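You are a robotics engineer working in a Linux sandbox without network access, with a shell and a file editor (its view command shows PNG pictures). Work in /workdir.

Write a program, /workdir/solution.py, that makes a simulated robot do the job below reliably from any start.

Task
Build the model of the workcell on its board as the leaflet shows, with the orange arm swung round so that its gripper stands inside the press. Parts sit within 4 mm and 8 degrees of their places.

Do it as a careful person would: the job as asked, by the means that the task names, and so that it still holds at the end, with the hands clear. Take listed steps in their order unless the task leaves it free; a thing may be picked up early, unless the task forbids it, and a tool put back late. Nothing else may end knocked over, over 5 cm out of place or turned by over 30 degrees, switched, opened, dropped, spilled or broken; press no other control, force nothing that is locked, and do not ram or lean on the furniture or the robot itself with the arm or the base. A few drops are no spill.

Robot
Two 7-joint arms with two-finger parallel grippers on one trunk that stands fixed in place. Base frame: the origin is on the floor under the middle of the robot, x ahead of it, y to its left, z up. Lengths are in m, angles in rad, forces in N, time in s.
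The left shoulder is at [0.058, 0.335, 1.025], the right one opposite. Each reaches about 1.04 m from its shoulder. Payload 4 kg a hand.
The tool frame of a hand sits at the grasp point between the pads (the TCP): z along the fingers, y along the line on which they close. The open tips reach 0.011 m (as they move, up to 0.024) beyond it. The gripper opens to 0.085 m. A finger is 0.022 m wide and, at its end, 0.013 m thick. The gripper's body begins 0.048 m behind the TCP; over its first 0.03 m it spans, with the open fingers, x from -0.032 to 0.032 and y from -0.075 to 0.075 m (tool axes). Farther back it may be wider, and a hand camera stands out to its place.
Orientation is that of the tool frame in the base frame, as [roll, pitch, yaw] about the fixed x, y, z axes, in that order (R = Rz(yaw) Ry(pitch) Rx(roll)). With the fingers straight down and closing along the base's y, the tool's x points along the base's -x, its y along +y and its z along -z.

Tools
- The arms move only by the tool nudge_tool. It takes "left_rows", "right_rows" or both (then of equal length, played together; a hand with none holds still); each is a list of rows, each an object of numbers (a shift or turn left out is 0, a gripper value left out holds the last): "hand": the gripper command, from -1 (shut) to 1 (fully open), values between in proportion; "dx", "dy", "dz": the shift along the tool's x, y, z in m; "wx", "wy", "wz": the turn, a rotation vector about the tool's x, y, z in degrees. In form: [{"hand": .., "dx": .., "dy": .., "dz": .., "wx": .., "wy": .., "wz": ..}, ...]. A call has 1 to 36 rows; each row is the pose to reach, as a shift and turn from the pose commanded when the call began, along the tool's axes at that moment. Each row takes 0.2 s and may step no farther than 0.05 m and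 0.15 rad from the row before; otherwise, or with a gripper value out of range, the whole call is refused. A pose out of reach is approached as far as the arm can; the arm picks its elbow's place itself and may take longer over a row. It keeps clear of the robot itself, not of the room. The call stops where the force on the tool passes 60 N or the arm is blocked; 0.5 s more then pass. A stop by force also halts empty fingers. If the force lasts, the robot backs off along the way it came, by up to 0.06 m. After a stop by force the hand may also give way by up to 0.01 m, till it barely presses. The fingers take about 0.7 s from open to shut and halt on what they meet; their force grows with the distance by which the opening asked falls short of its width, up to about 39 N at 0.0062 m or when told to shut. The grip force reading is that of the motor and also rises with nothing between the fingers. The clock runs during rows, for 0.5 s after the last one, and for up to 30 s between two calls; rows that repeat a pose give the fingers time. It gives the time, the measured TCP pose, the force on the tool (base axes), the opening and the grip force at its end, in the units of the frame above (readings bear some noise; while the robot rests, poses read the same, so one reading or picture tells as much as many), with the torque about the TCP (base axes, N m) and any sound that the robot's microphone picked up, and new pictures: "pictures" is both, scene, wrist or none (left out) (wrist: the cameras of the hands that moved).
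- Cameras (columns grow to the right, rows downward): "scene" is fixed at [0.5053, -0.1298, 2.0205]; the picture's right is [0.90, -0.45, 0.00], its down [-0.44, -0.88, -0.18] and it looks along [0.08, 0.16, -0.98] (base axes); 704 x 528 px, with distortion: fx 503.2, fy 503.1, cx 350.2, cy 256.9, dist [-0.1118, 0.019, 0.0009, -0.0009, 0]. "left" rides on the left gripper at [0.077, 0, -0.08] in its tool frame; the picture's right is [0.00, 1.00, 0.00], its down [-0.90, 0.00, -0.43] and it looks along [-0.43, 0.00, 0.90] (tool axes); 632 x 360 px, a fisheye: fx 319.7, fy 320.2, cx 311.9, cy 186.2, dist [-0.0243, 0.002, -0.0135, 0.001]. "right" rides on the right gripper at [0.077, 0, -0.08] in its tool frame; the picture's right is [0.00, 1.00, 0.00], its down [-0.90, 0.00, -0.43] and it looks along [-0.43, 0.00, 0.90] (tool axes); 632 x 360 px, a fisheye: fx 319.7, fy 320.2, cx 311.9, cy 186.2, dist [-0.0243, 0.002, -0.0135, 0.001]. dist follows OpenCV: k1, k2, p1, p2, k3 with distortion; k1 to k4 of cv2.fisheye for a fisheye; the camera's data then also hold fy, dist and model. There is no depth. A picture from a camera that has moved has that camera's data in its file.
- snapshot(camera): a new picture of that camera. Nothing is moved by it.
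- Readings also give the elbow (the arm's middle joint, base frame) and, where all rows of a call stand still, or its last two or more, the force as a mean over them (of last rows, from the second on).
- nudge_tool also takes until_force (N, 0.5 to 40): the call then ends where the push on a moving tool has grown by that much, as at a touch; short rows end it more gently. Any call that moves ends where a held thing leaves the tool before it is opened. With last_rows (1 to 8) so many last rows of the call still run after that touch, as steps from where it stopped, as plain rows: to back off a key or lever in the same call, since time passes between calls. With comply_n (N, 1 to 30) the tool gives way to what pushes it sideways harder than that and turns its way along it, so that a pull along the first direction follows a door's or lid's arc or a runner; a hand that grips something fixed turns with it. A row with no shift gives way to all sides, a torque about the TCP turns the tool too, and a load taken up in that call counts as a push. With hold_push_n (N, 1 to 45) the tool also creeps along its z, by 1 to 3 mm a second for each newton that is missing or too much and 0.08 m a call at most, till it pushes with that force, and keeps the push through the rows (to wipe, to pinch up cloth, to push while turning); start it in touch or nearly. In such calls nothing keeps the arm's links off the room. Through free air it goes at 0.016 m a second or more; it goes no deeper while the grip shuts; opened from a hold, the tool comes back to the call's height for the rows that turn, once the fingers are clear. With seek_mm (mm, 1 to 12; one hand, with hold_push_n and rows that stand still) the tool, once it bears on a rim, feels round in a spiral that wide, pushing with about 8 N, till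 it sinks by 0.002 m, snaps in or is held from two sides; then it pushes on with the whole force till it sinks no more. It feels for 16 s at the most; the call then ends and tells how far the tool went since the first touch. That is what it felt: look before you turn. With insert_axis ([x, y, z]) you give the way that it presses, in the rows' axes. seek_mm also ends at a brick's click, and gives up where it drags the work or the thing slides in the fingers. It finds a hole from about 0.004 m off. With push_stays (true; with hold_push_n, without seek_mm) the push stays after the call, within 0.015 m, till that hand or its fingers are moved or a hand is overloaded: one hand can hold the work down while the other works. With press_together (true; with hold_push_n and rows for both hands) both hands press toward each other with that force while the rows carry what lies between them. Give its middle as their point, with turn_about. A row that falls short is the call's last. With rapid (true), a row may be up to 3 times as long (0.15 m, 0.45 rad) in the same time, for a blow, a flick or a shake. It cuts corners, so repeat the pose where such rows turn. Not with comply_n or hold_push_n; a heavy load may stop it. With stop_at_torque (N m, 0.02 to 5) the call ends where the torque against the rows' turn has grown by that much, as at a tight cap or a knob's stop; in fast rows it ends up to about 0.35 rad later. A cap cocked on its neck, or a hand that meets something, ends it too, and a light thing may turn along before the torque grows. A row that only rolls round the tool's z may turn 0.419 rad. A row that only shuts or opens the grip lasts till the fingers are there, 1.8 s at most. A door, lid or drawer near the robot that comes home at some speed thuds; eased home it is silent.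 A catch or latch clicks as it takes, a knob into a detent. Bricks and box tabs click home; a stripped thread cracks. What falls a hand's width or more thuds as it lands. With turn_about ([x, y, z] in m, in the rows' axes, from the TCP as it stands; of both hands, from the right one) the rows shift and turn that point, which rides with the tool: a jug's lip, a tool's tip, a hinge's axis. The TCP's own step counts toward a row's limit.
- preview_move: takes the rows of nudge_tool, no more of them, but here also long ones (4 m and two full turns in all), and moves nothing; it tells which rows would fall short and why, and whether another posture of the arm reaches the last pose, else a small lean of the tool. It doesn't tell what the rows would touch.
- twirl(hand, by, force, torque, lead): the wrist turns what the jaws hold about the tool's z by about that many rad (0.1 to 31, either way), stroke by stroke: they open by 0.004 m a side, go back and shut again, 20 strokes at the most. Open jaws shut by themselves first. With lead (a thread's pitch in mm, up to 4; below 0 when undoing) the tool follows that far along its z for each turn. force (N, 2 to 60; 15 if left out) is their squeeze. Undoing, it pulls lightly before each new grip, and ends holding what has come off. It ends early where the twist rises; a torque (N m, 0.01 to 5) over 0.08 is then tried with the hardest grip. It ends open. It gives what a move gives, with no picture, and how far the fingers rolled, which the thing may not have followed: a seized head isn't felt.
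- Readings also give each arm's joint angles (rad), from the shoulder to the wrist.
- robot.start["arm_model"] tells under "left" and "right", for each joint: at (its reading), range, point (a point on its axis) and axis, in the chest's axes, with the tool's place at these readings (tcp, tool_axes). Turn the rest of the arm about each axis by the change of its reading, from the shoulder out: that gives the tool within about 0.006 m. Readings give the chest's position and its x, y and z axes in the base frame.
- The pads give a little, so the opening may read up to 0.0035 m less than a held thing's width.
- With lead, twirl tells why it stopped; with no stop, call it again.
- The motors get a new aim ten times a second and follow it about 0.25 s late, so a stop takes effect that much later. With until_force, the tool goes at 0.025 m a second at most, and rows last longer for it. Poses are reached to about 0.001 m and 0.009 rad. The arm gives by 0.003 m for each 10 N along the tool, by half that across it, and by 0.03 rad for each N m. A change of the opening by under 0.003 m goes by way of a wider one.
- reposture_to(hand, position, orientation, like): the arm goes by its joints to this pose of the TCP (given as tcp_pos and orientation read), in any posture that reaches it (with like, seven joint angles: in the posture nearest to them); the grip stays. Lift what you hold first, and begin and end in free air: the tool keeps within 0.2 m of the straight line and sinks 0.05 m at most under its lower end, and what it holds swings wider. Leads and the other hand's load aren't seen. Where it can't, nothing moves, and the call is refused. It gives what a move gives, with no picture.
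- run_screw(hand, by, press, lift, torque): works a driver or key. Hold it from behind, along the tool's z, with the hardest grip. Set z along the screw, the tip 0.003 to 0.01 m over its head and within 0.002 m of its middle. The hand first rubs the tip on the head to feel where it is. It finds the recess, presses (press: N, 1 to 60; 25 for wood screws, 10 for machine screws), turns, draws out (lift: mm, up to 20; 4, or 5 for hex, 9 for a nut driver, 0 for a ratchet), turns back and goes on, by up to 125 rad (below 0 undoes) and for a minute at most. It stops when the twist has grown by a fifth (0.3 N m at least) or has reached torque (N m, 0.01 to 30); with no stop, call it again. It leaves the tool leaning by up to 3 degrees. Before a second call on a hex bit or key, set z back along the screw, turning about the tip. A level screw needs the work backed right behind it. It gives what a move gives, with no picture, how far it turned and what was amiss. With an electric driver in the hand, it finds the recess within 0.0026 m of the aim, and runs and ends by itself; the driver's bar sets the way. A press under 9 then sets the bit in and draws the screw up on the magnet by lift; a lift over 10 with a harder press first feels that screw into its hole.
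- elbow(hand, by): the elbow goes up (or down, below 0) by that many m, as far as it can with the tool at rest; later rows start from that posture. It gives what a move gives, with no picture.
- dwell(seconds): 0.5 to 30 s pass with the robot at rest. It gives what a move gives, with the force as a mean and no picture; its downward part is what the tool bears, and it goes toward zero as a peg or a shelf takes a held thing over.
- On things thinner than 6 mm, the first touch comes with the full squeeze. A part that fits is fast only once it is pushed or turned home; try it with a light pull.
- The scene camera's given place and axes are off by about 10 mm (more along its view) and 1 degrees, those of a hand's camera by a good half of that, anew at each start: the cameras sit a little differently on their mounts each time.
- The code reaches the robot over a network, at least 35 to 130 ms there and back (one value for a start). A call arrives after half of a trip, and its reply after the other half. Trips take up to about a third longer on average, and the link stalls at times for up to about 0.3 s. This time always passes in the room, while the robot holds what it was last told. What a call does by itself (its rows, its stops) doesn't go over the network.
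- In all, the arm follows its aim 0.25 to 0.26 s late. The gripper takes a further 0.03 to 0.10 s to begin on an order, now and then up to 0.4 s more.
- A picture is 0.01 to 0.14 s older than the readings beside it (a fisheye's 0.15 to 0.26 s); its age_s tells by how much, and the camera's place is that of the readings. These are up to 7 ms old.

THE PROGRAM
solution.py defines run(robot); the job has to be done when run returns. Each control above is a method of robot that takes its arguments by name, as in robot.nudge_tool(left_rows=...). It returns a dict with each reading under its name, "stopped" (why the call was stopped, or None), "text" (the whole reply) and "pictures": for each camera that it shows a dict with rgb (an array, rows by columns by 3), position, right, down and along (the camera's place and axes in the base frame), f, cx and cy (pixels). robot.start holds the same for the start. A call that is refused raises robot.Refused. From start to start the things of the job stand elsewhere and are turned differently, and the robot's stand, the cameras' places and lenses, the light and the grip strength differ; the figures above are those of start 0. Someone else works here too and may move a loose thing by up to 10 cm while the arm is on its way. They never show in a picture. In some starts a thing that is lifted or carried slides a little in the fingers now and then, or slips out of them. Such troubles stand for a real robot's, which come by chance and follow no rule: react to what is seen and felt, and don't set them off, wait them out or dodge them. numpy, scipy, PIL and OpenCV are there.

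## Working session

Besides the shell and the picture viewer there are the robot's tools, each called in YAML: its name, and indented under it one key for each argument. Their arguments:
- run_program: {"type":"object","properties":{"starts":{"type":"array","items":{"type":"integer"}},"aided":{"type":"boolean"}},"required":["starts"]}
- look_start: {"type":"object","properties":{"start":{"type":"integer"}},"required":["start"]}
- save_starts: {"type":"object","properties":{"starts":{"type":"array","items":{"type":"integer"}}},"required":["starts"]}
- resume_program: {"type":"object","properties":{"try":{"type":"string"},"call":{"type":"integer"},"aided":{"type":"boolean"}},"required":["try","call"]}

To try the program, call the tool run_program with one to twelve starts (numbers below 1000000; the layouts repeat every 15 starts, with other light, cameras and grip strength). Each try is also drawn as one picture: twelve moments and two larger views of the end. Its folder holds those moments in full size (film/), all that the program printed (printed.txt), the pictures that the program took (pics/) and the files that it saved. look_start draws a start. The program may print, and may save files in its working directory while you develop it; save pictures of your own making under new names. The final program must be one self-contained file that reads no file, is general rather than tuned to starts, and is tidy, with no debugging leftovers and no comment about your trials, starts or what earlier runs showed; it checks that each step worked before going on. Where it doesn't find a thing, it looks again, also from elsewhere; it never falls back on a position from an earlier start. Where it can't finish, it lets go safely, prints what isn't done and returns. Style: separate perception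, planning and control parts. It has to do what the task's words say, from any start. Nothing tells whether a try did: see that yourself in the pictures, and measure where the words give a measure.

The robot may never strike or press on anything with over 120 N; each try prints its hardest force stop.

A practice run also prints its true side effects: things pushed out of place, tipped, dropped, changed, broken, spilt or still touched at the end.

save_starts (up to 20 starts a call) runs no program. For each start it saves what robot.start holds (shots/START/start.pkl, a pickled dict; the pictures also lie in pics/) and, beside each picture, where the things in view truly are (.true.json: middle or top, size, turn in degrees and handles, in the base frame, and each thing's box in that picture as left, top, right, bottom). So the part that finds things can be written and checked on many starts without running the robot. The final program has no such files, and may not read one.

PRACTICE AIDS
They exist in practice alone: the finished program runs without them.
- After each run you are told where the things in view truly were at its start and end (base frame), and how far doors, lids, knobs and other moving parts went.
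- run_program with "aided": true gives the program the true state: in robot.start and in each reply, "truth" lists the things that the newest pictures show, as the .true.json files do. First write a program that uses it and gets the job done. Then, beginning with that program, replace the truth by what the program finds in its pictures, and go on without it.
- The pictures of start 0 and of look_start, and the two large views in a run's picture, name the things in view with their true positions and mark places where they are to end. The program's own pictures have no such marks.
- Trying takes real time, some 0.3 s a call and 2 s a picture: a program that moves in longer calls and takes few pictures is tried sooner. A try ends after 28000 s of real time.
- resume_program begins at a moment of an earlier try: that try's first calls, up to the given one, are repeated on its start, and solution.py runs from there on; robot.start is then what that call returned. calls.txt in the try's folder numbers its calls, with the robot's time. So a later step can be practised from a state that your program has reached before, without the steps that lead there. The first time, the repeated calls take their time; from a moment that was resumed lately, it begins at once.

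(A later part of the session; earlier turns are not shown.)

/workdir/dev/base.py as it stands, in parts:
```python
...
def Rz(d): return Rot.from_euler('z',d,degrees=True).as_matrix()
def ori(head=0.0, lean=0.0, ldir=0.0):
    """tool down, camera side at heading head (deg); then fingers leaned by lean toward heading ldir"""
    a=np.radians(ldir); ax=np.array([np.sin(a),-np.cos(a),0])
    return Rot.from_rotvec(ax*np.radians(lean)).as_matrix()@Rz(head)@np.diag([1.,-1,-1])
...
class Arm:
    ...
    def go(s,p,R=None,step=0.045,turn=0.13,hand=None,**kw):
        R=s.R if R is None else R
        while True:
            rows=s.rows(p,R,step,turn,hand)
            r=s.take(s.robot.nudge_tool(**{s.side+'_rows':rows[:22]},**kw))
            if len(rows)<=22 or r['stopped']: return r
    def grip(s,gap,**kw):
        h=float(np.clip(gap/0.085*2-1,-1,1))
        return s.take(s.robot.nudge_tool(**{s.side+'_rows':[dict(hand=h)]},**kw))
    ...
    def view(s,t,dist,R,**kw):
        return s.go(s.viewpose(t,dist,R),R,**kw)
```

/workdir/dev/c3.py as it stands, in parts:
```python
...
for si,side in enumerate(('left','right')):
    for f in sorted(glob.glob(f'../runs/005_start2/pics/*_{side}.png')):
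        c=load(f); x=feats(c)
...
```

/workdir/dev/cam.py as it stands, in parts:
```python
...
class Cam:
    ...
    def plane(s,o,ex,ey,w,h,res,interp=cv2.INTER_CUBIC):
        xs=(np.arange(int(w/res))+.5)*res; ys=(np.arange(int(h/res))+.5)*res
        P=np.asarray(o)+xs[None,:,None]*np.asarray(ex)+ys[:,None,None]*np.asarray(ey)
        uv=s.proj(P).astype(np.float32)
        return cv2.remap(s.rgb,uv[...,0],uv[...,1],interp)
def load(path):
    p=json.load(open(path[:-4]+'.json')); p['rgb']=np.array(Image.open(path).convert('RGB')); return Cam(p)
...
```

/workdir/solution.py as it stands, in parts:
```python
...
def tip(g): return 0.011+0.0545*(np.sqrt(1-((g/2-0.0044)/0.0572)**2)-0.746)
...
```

run_program:
  starts: [2]
  aided: true

```text
start 2: the program ran to its end; ended at 320 s after 189 calls; force stops 1, the hardest at 60 N; side effects: none; picture: runs/007_start2/film.png
truly, at the start (base frame, m): model press middle [0.731, 0.419, 0.8], turned -93.0 degrees; model press crown middle [0.628, 0.518, 0.75], turned -82.0 degrees; model cabinet middle [0.57, 0.387, 0.76], turned -105.0 degrees; model vat middle [0.75, 0.532, 0.789], turned -104.0 degrees; model conveyor middle [0.669, -0.353, 0.767], turned -98.0 degrees; model fence middle [0.843, 0.444, 0.79], turned -103.0 degrees; model fence middle [0.813, -0.158, 0.79], turned -90.0 degrees; model pedestal middle [0.605, -0.16, 0.761], turned -55.0 degrees; orange model arm middle [0.606, -0.25, 0.777], turned -88.0 degrees; orange model forearm middle [0.692, -0.177, 0.748], turned -96.0 degrees; model gripper middle [0.755, -0.186, 0.746], turned -92.0 degrees; layout board middle [0.685, 0.11, 0.747], turned -90.0 degrees
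truly, at the end (base frame, m): model press middle [0.731, 0.419, 0.8], turned -93.0 degrees; model press crown middle [0.628, 0.519, 0.75], turned -82.0 degrees; model cabinet middle [0.57, 0.387, 0.76], turned -105.0 degrees; model vat middle [0.75, 0.532, 0.789], turned -104.0 degrees; model conveyor middle [0.669, -0.353, 0.767], turned -98.0 degrees; model fence middle [0.843, 0.444, 0.79], turned -103.0 degrees; model fence middle [0.871, -0.158, 0.746], turned -90.0 degrees; model pedestal middle [0.604, -0.161, 0.761], turned -55.0 degrees; orange model arm middle [0.544, -0.317, 0.777], turned -78.0 degrees; orange model forearm middle [0.692, -0.177, 0.748], turned -96.0 degrees; model gripper middle [0.773, -0.186, 0.746], turned -94.0 degrees
 0, 'foot_top_z': [0.74, 0.815]} {'name': 'orange model arm', 'centre': [0.544, -0.317, 0.777], 'size': [0.043, 0.038, 0.075], 'yaw': -78.0, 'tilt': 0, 'foot_top_z': [0.74, 0.815]}
gap 0.0 27.3
weight [ 0.4 -0.7 -0.7] [0.4, -0.2, 0.6]
orange model forearm {'name': 'orange model forearm', 'centre': [0.692, -0.177, 0.748], 'size': [0.126, 0.02, 0.017], 'yaw': -96.0, 'tilt': 0, 'foot_top_z': [0.74, 0.757]} {'name': 'orange model forearm', 'centre': [0.692, -0.177, 0.748], 'size': [0.126, 0.02, 0.017], 'yaw': -96.0, 'tilt': 0, 'foot_top_z': [0.74, 0.757]}
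gap 0.0147 36.8
weight [ 1.   1.  -0.1] [-0.7, 0.5, 5.7]
  stopped stopped in row 1 (right hand): the force on the tool changed by as much as was asked; the commanded pose now lies on the row's line, as far along as the tool got
model gripper {'name': 'model gripper', 'centre': [0.755, -0.186, 0.746], 'size': [0.086, 0.036, 0.013], 'yaw': -92.0, 'tilt': 0, 'foot_top_z': [0.74, 0.753]} {'name': 'model gripper', 'centre': [0.755, -0.186, 0.746], 'size': [0.086, 0.036, 0.013], 'yaw': -92.0, 'tilt': 0, 'foot_top_z': [0.74, 0.753]}
  stopped stopped in row 4 (right hand): the force on the tool passed its limit at 60 N (the readings are from after the stop); the commanded pose is now the measured one
gap 0.0 26.4
  stopped stopped in row 3 (right hand): the held thing left the tool; the commanded pose is now the measured one
weight [-0.4 -0.5 -0.8] [-2.4, -0.5, 3.7]
  stopped stopped in row 1 (right hand): the force on the tool changed by as much as was asked; the commanded pose now lies on the row's line, as far along as the tool got
model pedestal {'name': 'model pedestal', 'centre': [0.605, -0.16, 0.761], 'size': [0.044, 0.044, 0.043], 'yaw': -55.0, 'tilt': 0, 'foot_top_z': [0.74, 0.783]} {'name': 'model pedestal', 'centre': [0.605, -0.16, 0.761], 'size': [0.044, 0.044, 0.043], 'yaw': -55.0, 'tilt': 0, 'foot_top_z': [0.74, 0.783]}
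gap 0.0439 36.7
weight [ 0.2  0.  -3.9] [-0.1, -0.5, 0.4]
  stopped stopped in row 1 (right hand): the force on the tool changed by as much as was asked; the commanded pose now lies on the row's line, as far along as the tool got
model press crown {'name': 'model press crown', 'centre': [0.628, 0.518, 0.75], 'size': [0.054, 0.08, 0.02], 'yaw': -82.0, 'tilt': 0, 'foot_top_z': [0.74, 0.76]} {'name': 'model press crown', 'centre': [0.628, 0.518, 0.75], 'size': [0.054, 0.08, 0.02], 'yaw': -82.0, 'tilt': 0, 'foot_top_z': [0.74, 0.76]}
gap 0.054 36.5
weight [ 0.2 -0.3 -0.2] [-0.1, 0.9, 0.5]
```

```bash
cd /workdir; python3 -c "
import pickle,numpy as np,cv2
from PIL import Image
log=pickle.load(open('runs/007_start2/log.pkl','rb'))
rows=[]
for k in (1,2,3,4):
    ims=[]
    for l in log[6*k:6*k+6]:
        im=l[2]['rgb'][:,96:536].copy(); cv2.putText(im,l[1],(5,15),0,0.5,(255,255,0)); ims.append(im)
    if k==2: ims=ims[:2]+[log[0][2]['rgb'][:,96:536],log[1][2]['rgb'][:,96:536]]
    elif k==1: ims=[ims[1],ims[2],ims[3],ims[5]]
    else: ims=[ims[1],ims[2],ims[4],ims[5]]
    rows.append(np.hstack(ims))
Image.fromarray(np.vstack(rows)).save('v/a.png')
for l in log[6:12]+log[18:]: print(l[1],[t for t in l[3] if t['name']==l[1].rsplit(' ',1)[0]],l[4] and l[4][0])
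"; grep -n '!' runs/007_start2/printed.txt
```

```text
orange model forearm pre [{'name': 'orange model forearm', 'centre': [0.692, -0.177, 0.748], 'size': [0.126, 0.02, 0.017], 'yaw': -96.0, 'tilt': 0, 'foot_top_z': [0.74, 0.757]}] None
orange model forearm held [{'name': 'orange model forearm', 'centre': [0.692, -0.177, 0.792], 'size': [0.126, 0.02, 0.017], 'yaw': -96.0, 'tilt': 0, 'foot_top_z': [0.784, 0.801]}] [ 0.6931 -0.171   0.8075]
orange model forearm side [{'name': 'orange model forearm', 'centre': [0.593, 0.001, 0.983], 'size': [0.126, 0.02, 0.017], 'yaw': -180.0, 'tilt': 0, 'foot_top_z': [0.974, 0.991]}] [5.985e-01 7.000e-04 1.000e+00]
orange model forearm end [{'name': 'orange model forearm', 'centre': [0.598, 0.006, 0.983], 'size': [0.126, 0.02, 0.017], 'yaw': 90.0, 'tilt': 0, 'foot_top_z': [0.975, 0.992]}] [5.973e-01 7.000e-04 9.994e-01]
orange model forearm diag [{'name': 'orange model forearm', 'centre': [0.598, 0.004, 0.984], 'size': [0.126, 0.02, 0.017], 'yaw': 135.0, 'tilt': 0, 'foot_top_z': [0.975, 0.993]}] [6.0080e-01 9.0000e-04 1.0002e+00]
orange model forearm under [{'name': 'orange model forearm', 'centre': [0.596, 0.013, 0.98], 'size': [0.126, 0.02, 0.017], 'yaw': -180.0, 'tilt': 55, 'foot_top_z': [0.967, 0.993]}] [ 6.005e-01 -6.000e-04  9.888e-01]
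model pedestal pre [{'name': 'model pedestal', 'centre': [0.605, -0.16, 0.761], 'size': [0.044, 0.044, 0.043], 'yaw': -55.0, 'tilt': 0, 'foot_top_z': [0.74, 0.783]}] None
model pedestal held [{'name': 'model pedestal', 'centre': [0.605, -0.161, 0.81], 'size': [0.044, 0.044, 0.043], 'yaw': -55.0, 'tilt': 0, 'foot_top_z': [0.789, 0.832]}] [ 0.6044 -0.1614  0.823 ]
model pedestal side [{'name': 'model pedestal', 'centre': [0.602, 0.0, 0.988], 'size': [0.044, 0.044, 0.043], 'yaw': -180.0, 'tilt': 0, 'foot_top_z': [0.966, 1.01]}] [6.025e-01 2.000e-04 9.999e-01]
model pedestal end [{'name': 'model pedestal', 'centre': [0.6, 0.002, 0.989], 'size': [0.044, 0.044, 0.043], 'yaw': 90.0, 'tilt': 0, 'foot_top_z': [0.967, 1.01]}] [5.9890e-01 2.0000e-04 1.0005e+00]
model pedestal diag [{'name': 'model pedestal', 'centre': [0.601, 0.002, 0.988], 'size': [0.044, 0.044, 0.043], 'yaw': 135.0, 'tilt': 0, 'foot_top_z': [0.966, 1.01]}] [0.6025 0.0012 1.0001]
model pedestal under [{'name': 'model pedestal', 'centre': [0.598, 0.01, 0.984], 'size': [0.044, 0.044, 0.043], 'yaw': -180.0, 'tilt': 55, 'foot_top_z': [0.953, 1.014]}] [ 5.995e-01 -9.000e-04  9.912e-01]
model press crown pre [{'name': 'model press crown', 'centre': [0.628, 0.518, 0.75], 'size': [0.054, 0.08, 0.02], 'yaw': -82.0, 'tilt': 0, 'foot_top_z': [0.74, 0.76]}] None
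model press crown held [{'name': 'model press crown', 'centre': [0.627, 0.518, 0.799], 'size': [0.054, 0.08, 0.02], 'yaw': -82.0, 'tilt': 0, 'foot_top_z': [0.789, 0.809]}] [0.6275 0.5177 0.8173]
model press crown side [{'name': 'model press crown', 'centre': [0.601, 0.002, 0.981], 'size': [0.054, 0.08, 0.02], 'yaw': -90.0, 'tilt': 0, 'foot_top_z': [0.971, 0.991]}] [0.6025 0.0014 0.9987]
model press crown end [{'name': 'model press crown', 'centre': [0.597, -0.002, 0.983], 'size': [0.054, 0.08, 0.02], 'yaw': 0.0, 'tilt': 0, 'foot_top_z': [0.973, 0.993]}] [ 5.9700e-01 -3.0000e-04  1.0016e+00]
model press crown diag [{'name': 'model press crown', 'centre': [0.6, -0.002, 0.982], 'size': [0.054, 0.08, 0.02], 'yaw': -45.0, 'tilt': 0, 'foot_top_z': [0.972, 0.992]}] [ 0.6011 -0.0023  0.9985]
model press crown under [{'name': 'model press crown', 'centre': [0.599, -0.014, 0.981], 'size': [0.054, 0.08, 0.02], 'yaw': -89.0, 'tilt': 55, 'foot_top_z': [0.952, 1.009]}] [0.5982 0.0014 0.9914]
```

View /workdir/v/a.png

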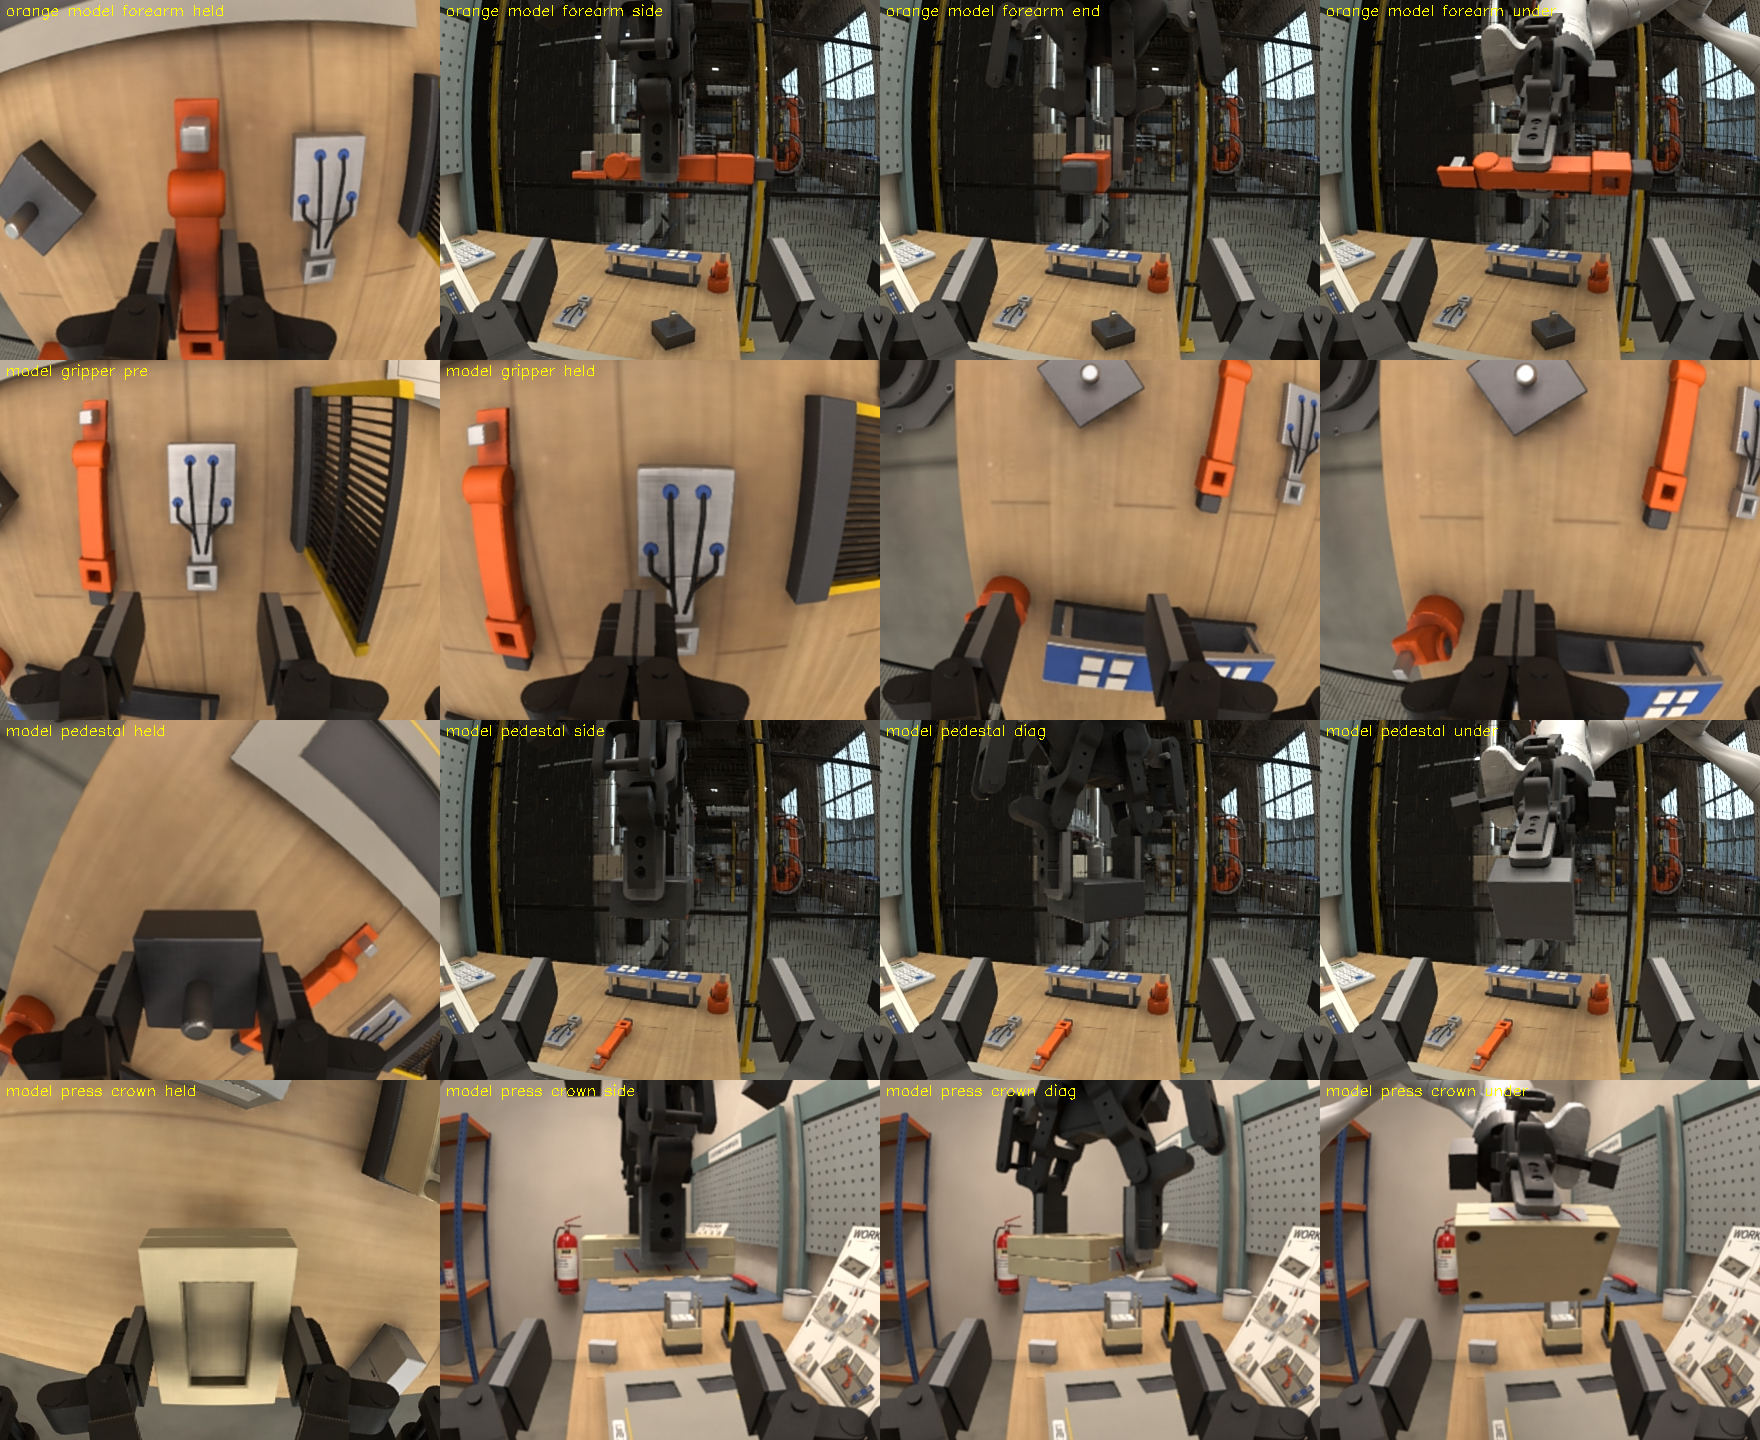

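```bash
cd /workdir
cat > dev/meas.py <<'E'
from cam import *
from scipy.spatial.transform import Rotation as Rot
import copy
X0=dict(left=[-0.3,0,-9.2,-19.5,-0.5,-1.8],right=[5.8,1.2,3.2,-0.7,2.8,-1.3])
def adj(c,x):
    x=np.array(x); d=copy.copy(c); d.p=c.p+c.R@x[:3]*1e-3; d.R=c.R@Rot.from_rotvec(x[3:6]*1e-3).as_matrix(); return d
def pic(n,side,run='005_start2'): return adj(load(f'../runs/{run}/pics/{n:03d}_{side}.png'),X0[side])
def rect(c,pos,yaw,ax,off,ur,vr,px=6,gain=1,tag=''):
    R=Rot.from_euler('z',yaw,degrees=True).as_matrix(); I=np.eye(3)
    u,v={'z':(0,1),'y':(0,2),'x':(1,2)}[ax]; w='xyz'.index(ax)
    o=np.array(pos)+R@(I[w]*off+I[u]*ur[0]+I[v]*vr[1])*1e-3
    im=c.plane(o,R@I[u],-R@I[v],(ur[1]-ur[0])*1e-3+1e-7,(vr[1]-vr[0])*1e-3+1e-7,1e-3/px)
    im=(255*(im/255.)**(1/gain)).astype(np.uint8); g=im.copy()
    for a in range(int(np.ceil(ur[0]/10))*10,ur[1],10):
        x=int((a-ur[0])*px); g[:,x]=(0,255,255); cv2.putText(im,str(a),(x+2,im.shape[0]-4),0,0.35,(0,255,255))
    for a in range(int(np.ceil(vr[0]/10))*10,vr[1]+1,10):
        y=min(int((vr[1]-a)*px),im.shape[0]-1); g[y]=(0,255,255); cv2.putText(im,str(a),(2,y-2),0,0.35,(0,255,255))
    im=cv2.addWeighted(im,0.7,g,0.3,0); cv2.putText(im,f'{tag} {ax}={off}',(25,12),0,0.45,(255,255,0)); return im
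def pack(ims,out,W=1800):
    x=y=h=0; pl=[]
    for im in ims:
        if x+im.shape[1]>W: x=0;y+=h+4;h=0
        pl.append((x,y,im)); x+=im.shape[1]+4; h=max(h,im.shape[0])
    C=np.zeros((y+h,W,3),np.uint8)
    for x,y,im in pl: C[y:y+im.shape[0],x:x+im.shape[1]]=im
    Image.fromarray(C).save(out)
E
cd dev; cat > m1.py <<'E'
from meas import *
press=([0.731,0.419,0.74],-93); vat=([0.75,0.532,0.74],-104); fen=([0.813,-0.158,0.74],-90); cv=([0.669,-0.353,0.74],-98)
ims=[rect(pic(116,'left'),*press,'y',-38,(-35,35),(-5,60),tag='press'),rect(pic(116,'left'),*press,'y',-32,(-35,35),(30,130),5),rect(pic(116,'left'),*press,'y',-26,(-35,35),(30,80)),
 rect(pic(111,'left'),*press,'z',62,(-35,35),(-45,45),5),rect(pic(111,'left'),*press,'z',113,(-35,35),(-45,45),5),
 rect(pic(126,'left'),*vat,'y',-30,(-35,35),(-5,105),5,tag='vat'),rect(pic(135,'left'),*vat,'x',-25,(-40,40),(-5,105),5),
 rect(pic(72,'right'),*fen,'y',-2.5,(-52,52),(-5,108),5,1.4,tag='fence'),rect(pic(72,'right'),*fen,'y',-7,(-52,52),(-5,30),5,1.4),
 rect(pic(66,'right'),*cv,'x',21,(-100,100),(-5,60),4,1.4,tag='conv'),rect(pic(62,'right'),*cv,'z',52,(-30,30),(-100,100),4)[::-1].transpose(1,0,2)]
pack(ims,'../v/a.png',1900)
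E
python3 m1.py
```

```text
(no output)
```

View /workdir/v/a.png

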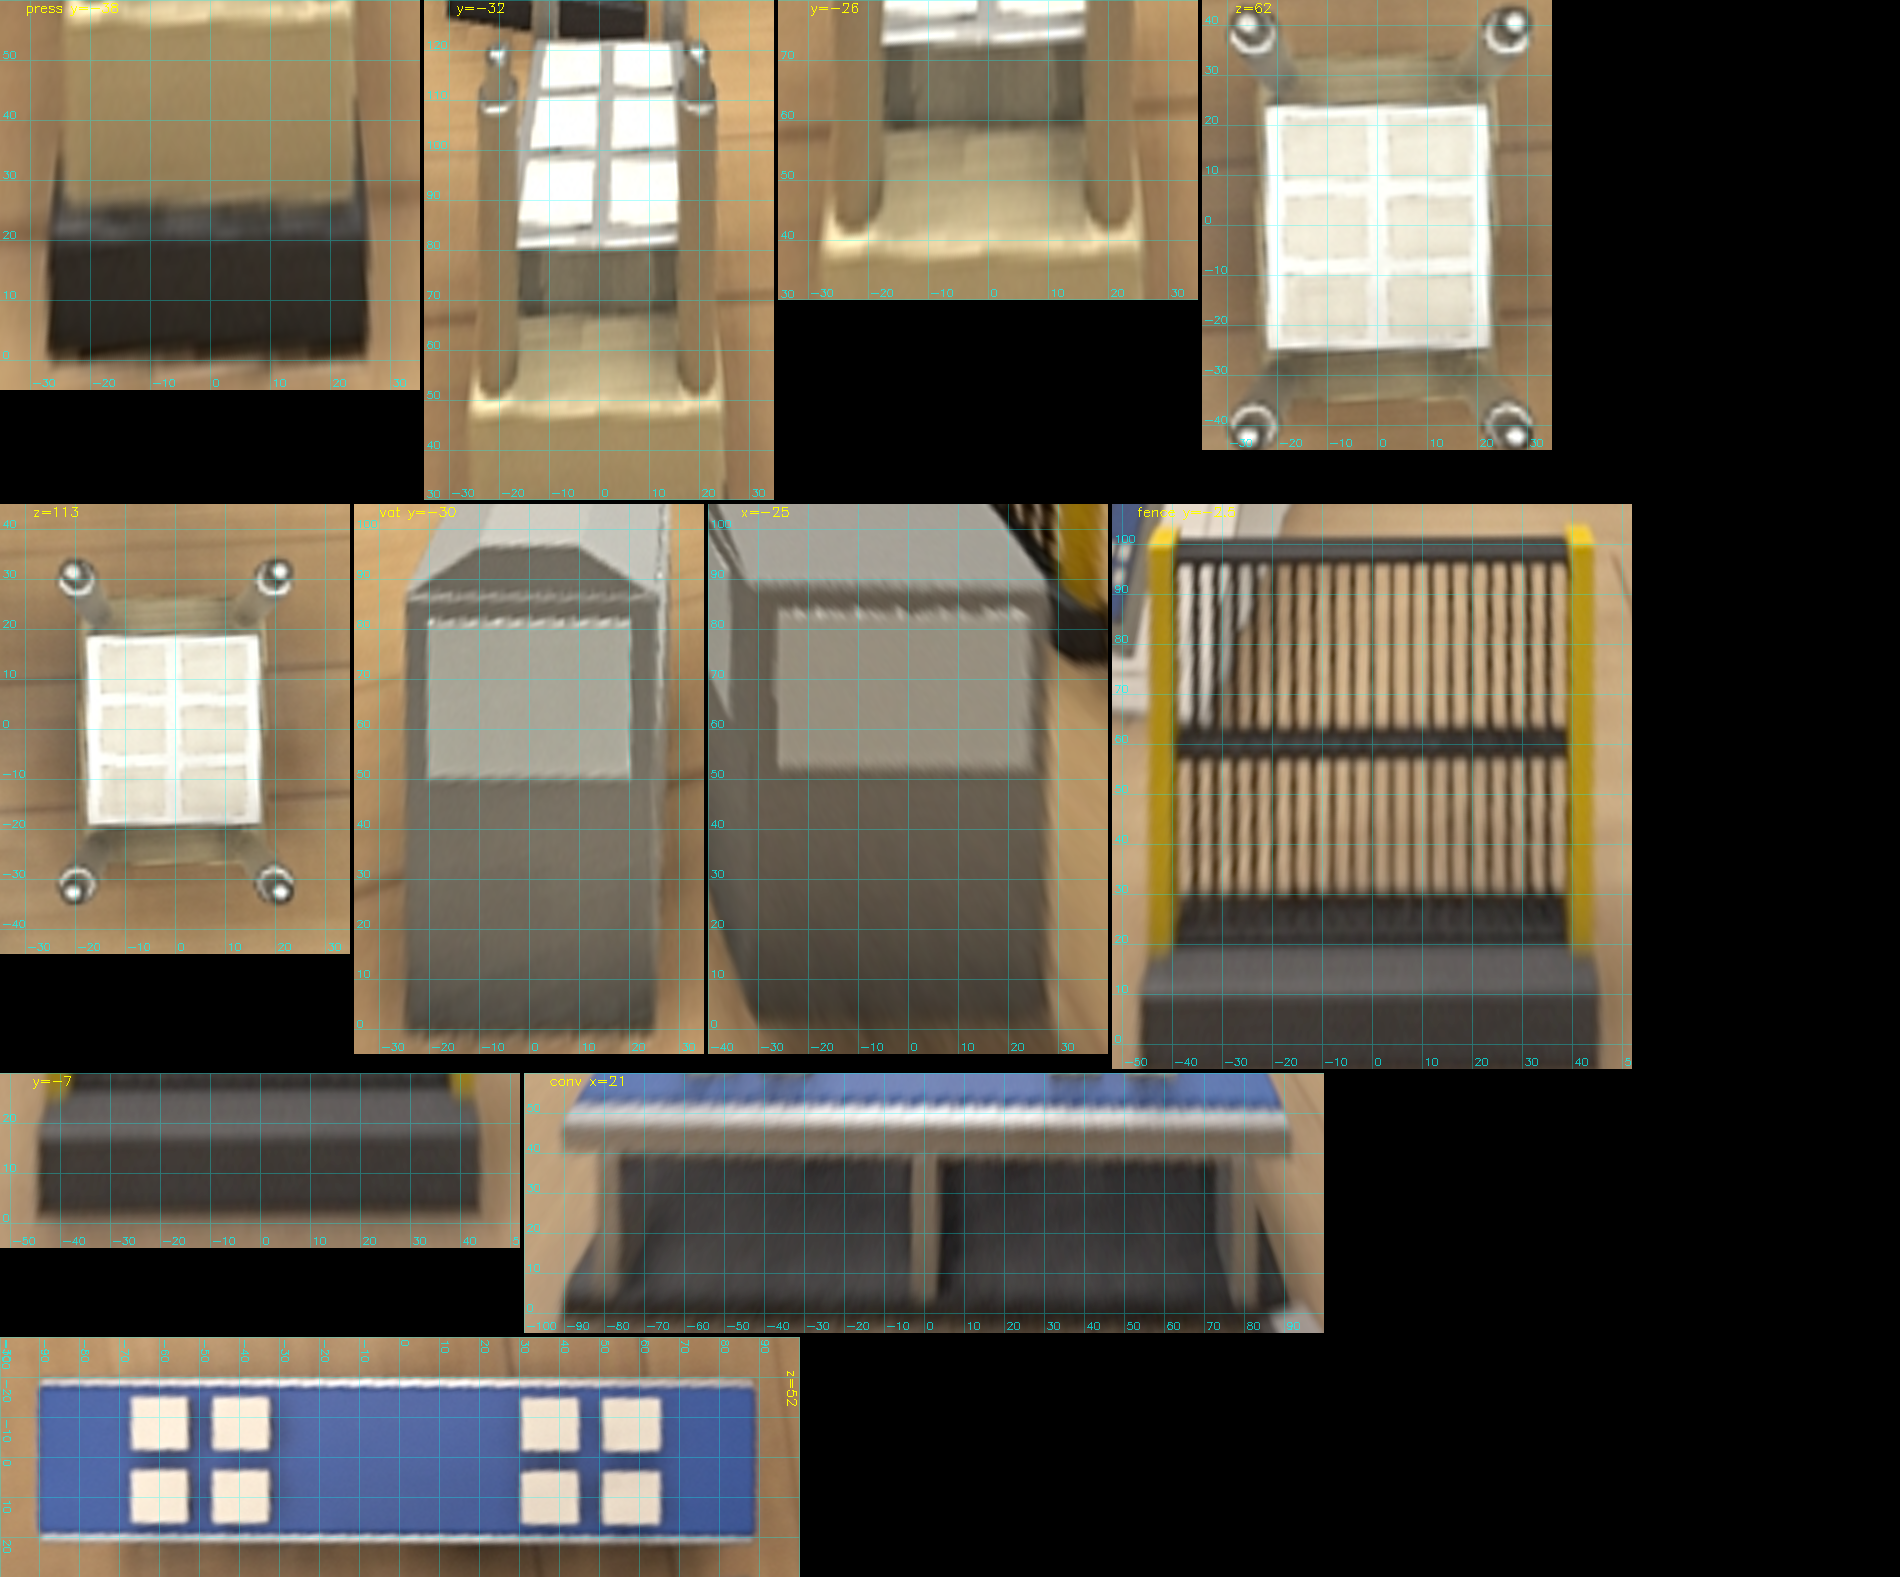

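```bash
cd /workdir
cat dev/base.py > solution.py; cat >> solution.py <<'E'

def run(robot):
    np.set_printoptions(suppress=True,precision=4,linewidth=200)
    L=Arm(robot,'left'); Rr=Arm(robot,'right')
    T={}
    def upd(r):
        for t in r['truth']: T[t['name']]=t
    upd(robot.start)
    Rr.go([0.45,-0.4,1.1],ori(0)); L.go([0.5,0.4,1.05],ori(0))
    log=[]
    def shot(A,tag,H=None):
        robot.dwell(seconds=0.5)
        r=robot.snapshot(camera=A.side); upd(r); log.append((A.side,tag,r['pictures'][A.side],r['truth'],None if H is None else (H.p,H.R,H.gap)))
    jobs=[(Rr,'orange model arm',(-0.005,0,0.068),180,0,0.04),(Rr,'model gripper',(0.012,0,0.027),180,58,0.04)]
    for A,name,g,hd,lean,op in jobs:
        B=L if A is Rr else Rr; sg=1 if A is L else -1
        upd(robot.snapshot(camera='scene'))
        for k in range(3):
            t=T[name]; c=np.array(t['centre']); c[2]=0.74
            if name=='model gripper': g=(0.036,0,0.024)
            p=c+Rz(t['yaw'])@g; h=t['yaw']+hd; R=ori(h,lean,h)
            A.go([A.p[0],A.p[1],0.93]); A.go([p[0],p[1],0.93],R,hand=op/0.0425-1); A.go(p+[0,0,0.05],R); shot(A,name+' pre')
            if np.linalg.norm(np.array(T[name]['centre'])-t['centre'])<0.003: break
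        A.go(p,R,step=0.02,until_force=6); A.grip(0); print('gap',A.gap,A.r[A.side+'_grip_force'])
        A.go(p+[0,0,0.05],step=0.02); shot(A,name+' held',A)
        A.go([p[0]-0.04,p[1],0.98])
        S=np.array([0.6,0.0,1.0]); A.go(S,ori(0,lean,0))
        B.go([0.55,-sg*0.3,1.0],ori(sg*70,60,sg*70)); 
        RB=ori(sg*80,108,sg*80)
        B.view(S+[0.01,0,-0.025],0.17,RB)
        shot(B,name+' side',A)
        if lean==0:
            A.go(S,ori(sg*90)); shot(B,name+' end',A)
            A.go(S,ori(sg*45)); shot(B,name+' diag',A)
            A.go(S,ori(-sg*90)); shot(B,name+' end2',A)
        A.go(S+[0,-0.02,-0.01],Rot.from_rotvec([np.radians(55),0,0]).as_matrix()@ori(0,lean,0)); shot(B,name+' under',A)
        A.go(S,ori(0,lean,0))
        B.go([0.55,-sg*0.3,1.0],ori(sg*70,60,sg*70)); B.go([0.5,-sg*0.4,1.05],ori(0))
        A.go([p[0]-0.04,p[1],0.95],R); A.go(p+[0,0,0.02],R); A.go(p+[0,0,-0.002],R,until_force=4); A.grip(op); A.go(p+[0,0,0.08]); A.go([p[0]-0.05,p[1],0.95])
        A.go([0.5,sg*0.4,1.05],ori(0))
        pickle.dump(log,open('log.pkl','wb'))
    # the hand itself, seen from the other one
    S=np.array([0.6,-0.02,0.93]); Rr.go(S,ori(0),hand=1); L.go([0.55,0.3,1.0],ori(-70,60,-70)); L.view(S+[0,0,0.09],0.26,ori(-85,112,-85))
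    shot(L,'hand side',Rr); Rr.go(S,ori(-90)); shot(L,'hand back',Rr); Rr.grip(0.04); shot(L,'hand back 40',Rr);  Rr.grip(0.005); shot(L,'hand back 5',Rr)
    pickle.dump(log,open('log.pkl','wb'))
E
```

```text
(no output)
```

run_program:
  starts: [2]
  aided: true

```text
start 2: the program ran to its end; ended at 149 s after 87 calls; force stops 0; side effects: none; picture: runs/008_start2/film.png
truly, at the start (base frame, m): model press middle [0.731, 0.419, 0.8], turned -93.0 degrees; model press crown middle [0.628, 0.518, 0.75], turned -82.0 degrees; model cabinet middle [0.57, 0.387, 0.76], turned -105.0 degrees; model vat middle [0.75, 0.532, 0.789], turned -104.0 degrees; model conveyor middle [0.669, -0.353, 0.767], turned -98.0 degrees; model fence middle [0.843, 0.444, 0.79], turned -103.0 degrees; model fence middle [0.813, -0.158, 0.79], turned -90.0 degrees; model pedestal middle [0.605, -0.16, 0.761], turned -55.0 degrees; orange model arm middle [0.606, -0.25, 0.777], turned -88.0 degrees; orange model forearm middle [0.692, -0.177, 0.748], turned -96.0 degrees; model gripper middle [0.755, -0.186, 0.746], turned -92.0 degrees; layout board middle [0.685, 0.11, 0.747], turned -90.0 degrees
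truly, at the end (base frame, m): model press middle [0.731, 0.419, 0.8], turned -93.0 degrees; model press crown middle [0.628, 0.518, 0.75], turned -82.0 degrees; model cabinet middle [0.57, 0.387, 0.76], turned -105.0 degrees; model vat middle [0.75, 0.532, 0.789], turned -104.0 degrees; model conveyor middle [0.668, -0.353, 0.767], turned -98.0 degrees; model fence middle [0.843, 0.444, 0.79], turned -103.0 degrees; model fence middle [0.813, -0.158, 0.79], turned -90.0 degrees; model pedestal middle [0.605, -0.16, 0.761], turned -55.0 degrees; orange model arm middle [0.606, -0.251, 0.777], turned -88.0 degrees; orange model forearm middle [0.692, -0.177, 0.748], turned -96.0 degrees; model gripper middle [0.755, -0.186, 0.746], turned -92.0 degrees; layout board middle [0.685, 0.11, 0.747], turned -90.0 degrees; model leaflet middle [0.979, 0.09, 0.873], turned -96.0 degrees
gap 0.0183 36.7
  stopped stopped in row 1 (right hand): the force on the tool changed by as much as was asked; the commanded pose now lies on the row's line, as far along as the tool got
  stopped stopped in row 3 (right hand): the force on the tool changed by as much as was asked; the commanded pose now lies on the row's line, as far along as the tool got
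gap 0.0003 29.9
  stopped stopped in row 1 (right hand): the force on the tool changed by as much as was asked; the commanded pose now lies on the row's line, as far along as the tool got
```

```bash
cd /workdir/dev; cat > m2.py <<'E'
from meas import *
log=pickle.load(open('../runs/008_start2/log.pkl','rb')); log7=pickle.load(open('../runs/007_start2/log.pkl','rb'))
def get(lg,tag):
    l=[l for l in lg if l[1]==tag][-1]; c=adj(Cam(l[2]),X0[l[0]])
    t=[t for t in l[3] if t['name']==tag.rsplit(' ',1)[0]]
    if not t: return c,l[4]
    t=t[0]; return c,[*t['centre'][:2],t['foot_top_z'][0]],t['yaw']
def hand(tag,ax,off,ur,vr):
    c,(p,R,g)=get(log,tag); return rect(c,p,np.degrees(np.arctan2(R[1,0],R[0,0])),ax,off,ur,vr,2,2.2,tag)
if __name__=='__main__':
  A='orange model arm '
  ims=[rect(*get(log,A+'side'),'y',-9,(-30,30),(-5,80),5,1.3,tag='arm'),rect(*get(log,A+'end'),'x',-10,(-30,30),(-5,80),5,1.3),rect(*get(log,A+'end2'),'x',5,(-30,30),(-5,80),5,1.3),
   rect(*get(log7,'orange model forearm side'),'y',-8,(-70,70),(-5,25),6,1.3,tag='fore'),
   rect(pic(22,'right'),[0.692,-0.177,0.74],-96,'z',16,(-70,70),(-15,15),6),rect(pic(27,'right'),[0.755,-0.186,0.74],-92,'z',10,(-50,50),(-22,22),6),
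   rect(pic(41,'right'),[0.755,-0.186,0.74],-92,'y',-18,(-50,50),(-5,40),4),
   rect(pic(140,'left'),[0.628,0.518,0.74],-82,'z',20,(-32,32),(-45,45),4),rect(*get(log7,'model press crown side'),'x',27,(-45,45),(-5,25),5),
   rect(*get(log7,'model pedestal side'),'y',-22,(-30,30),(-5,50),4,2.2),rect(*get(log7,'model pedestal end'),'x',0,(-30,30),(-5,50),4,2.2),
   hand('hand side','y',0,(-110,110),(-30,230)),hand('hand back','x',0,(-90,90),(-30,230)),hand('hand back 5','x',0,(-90,90),(-30,230))]
  for t in (A+'under',A+'held'): ims.append(cv2.resize(get(log,t)[0].rgb[80:360,200:440],None,fx=1.5,fy=1.5,interpolation=cv2.INTER_CUBIC))
  ims.append(get(log,'model gripper held')[0].rgb[:,100:540])
  pack(ims,'../v/a.png',1900)
E
python3 m2.py
```

```text
(no output)
```

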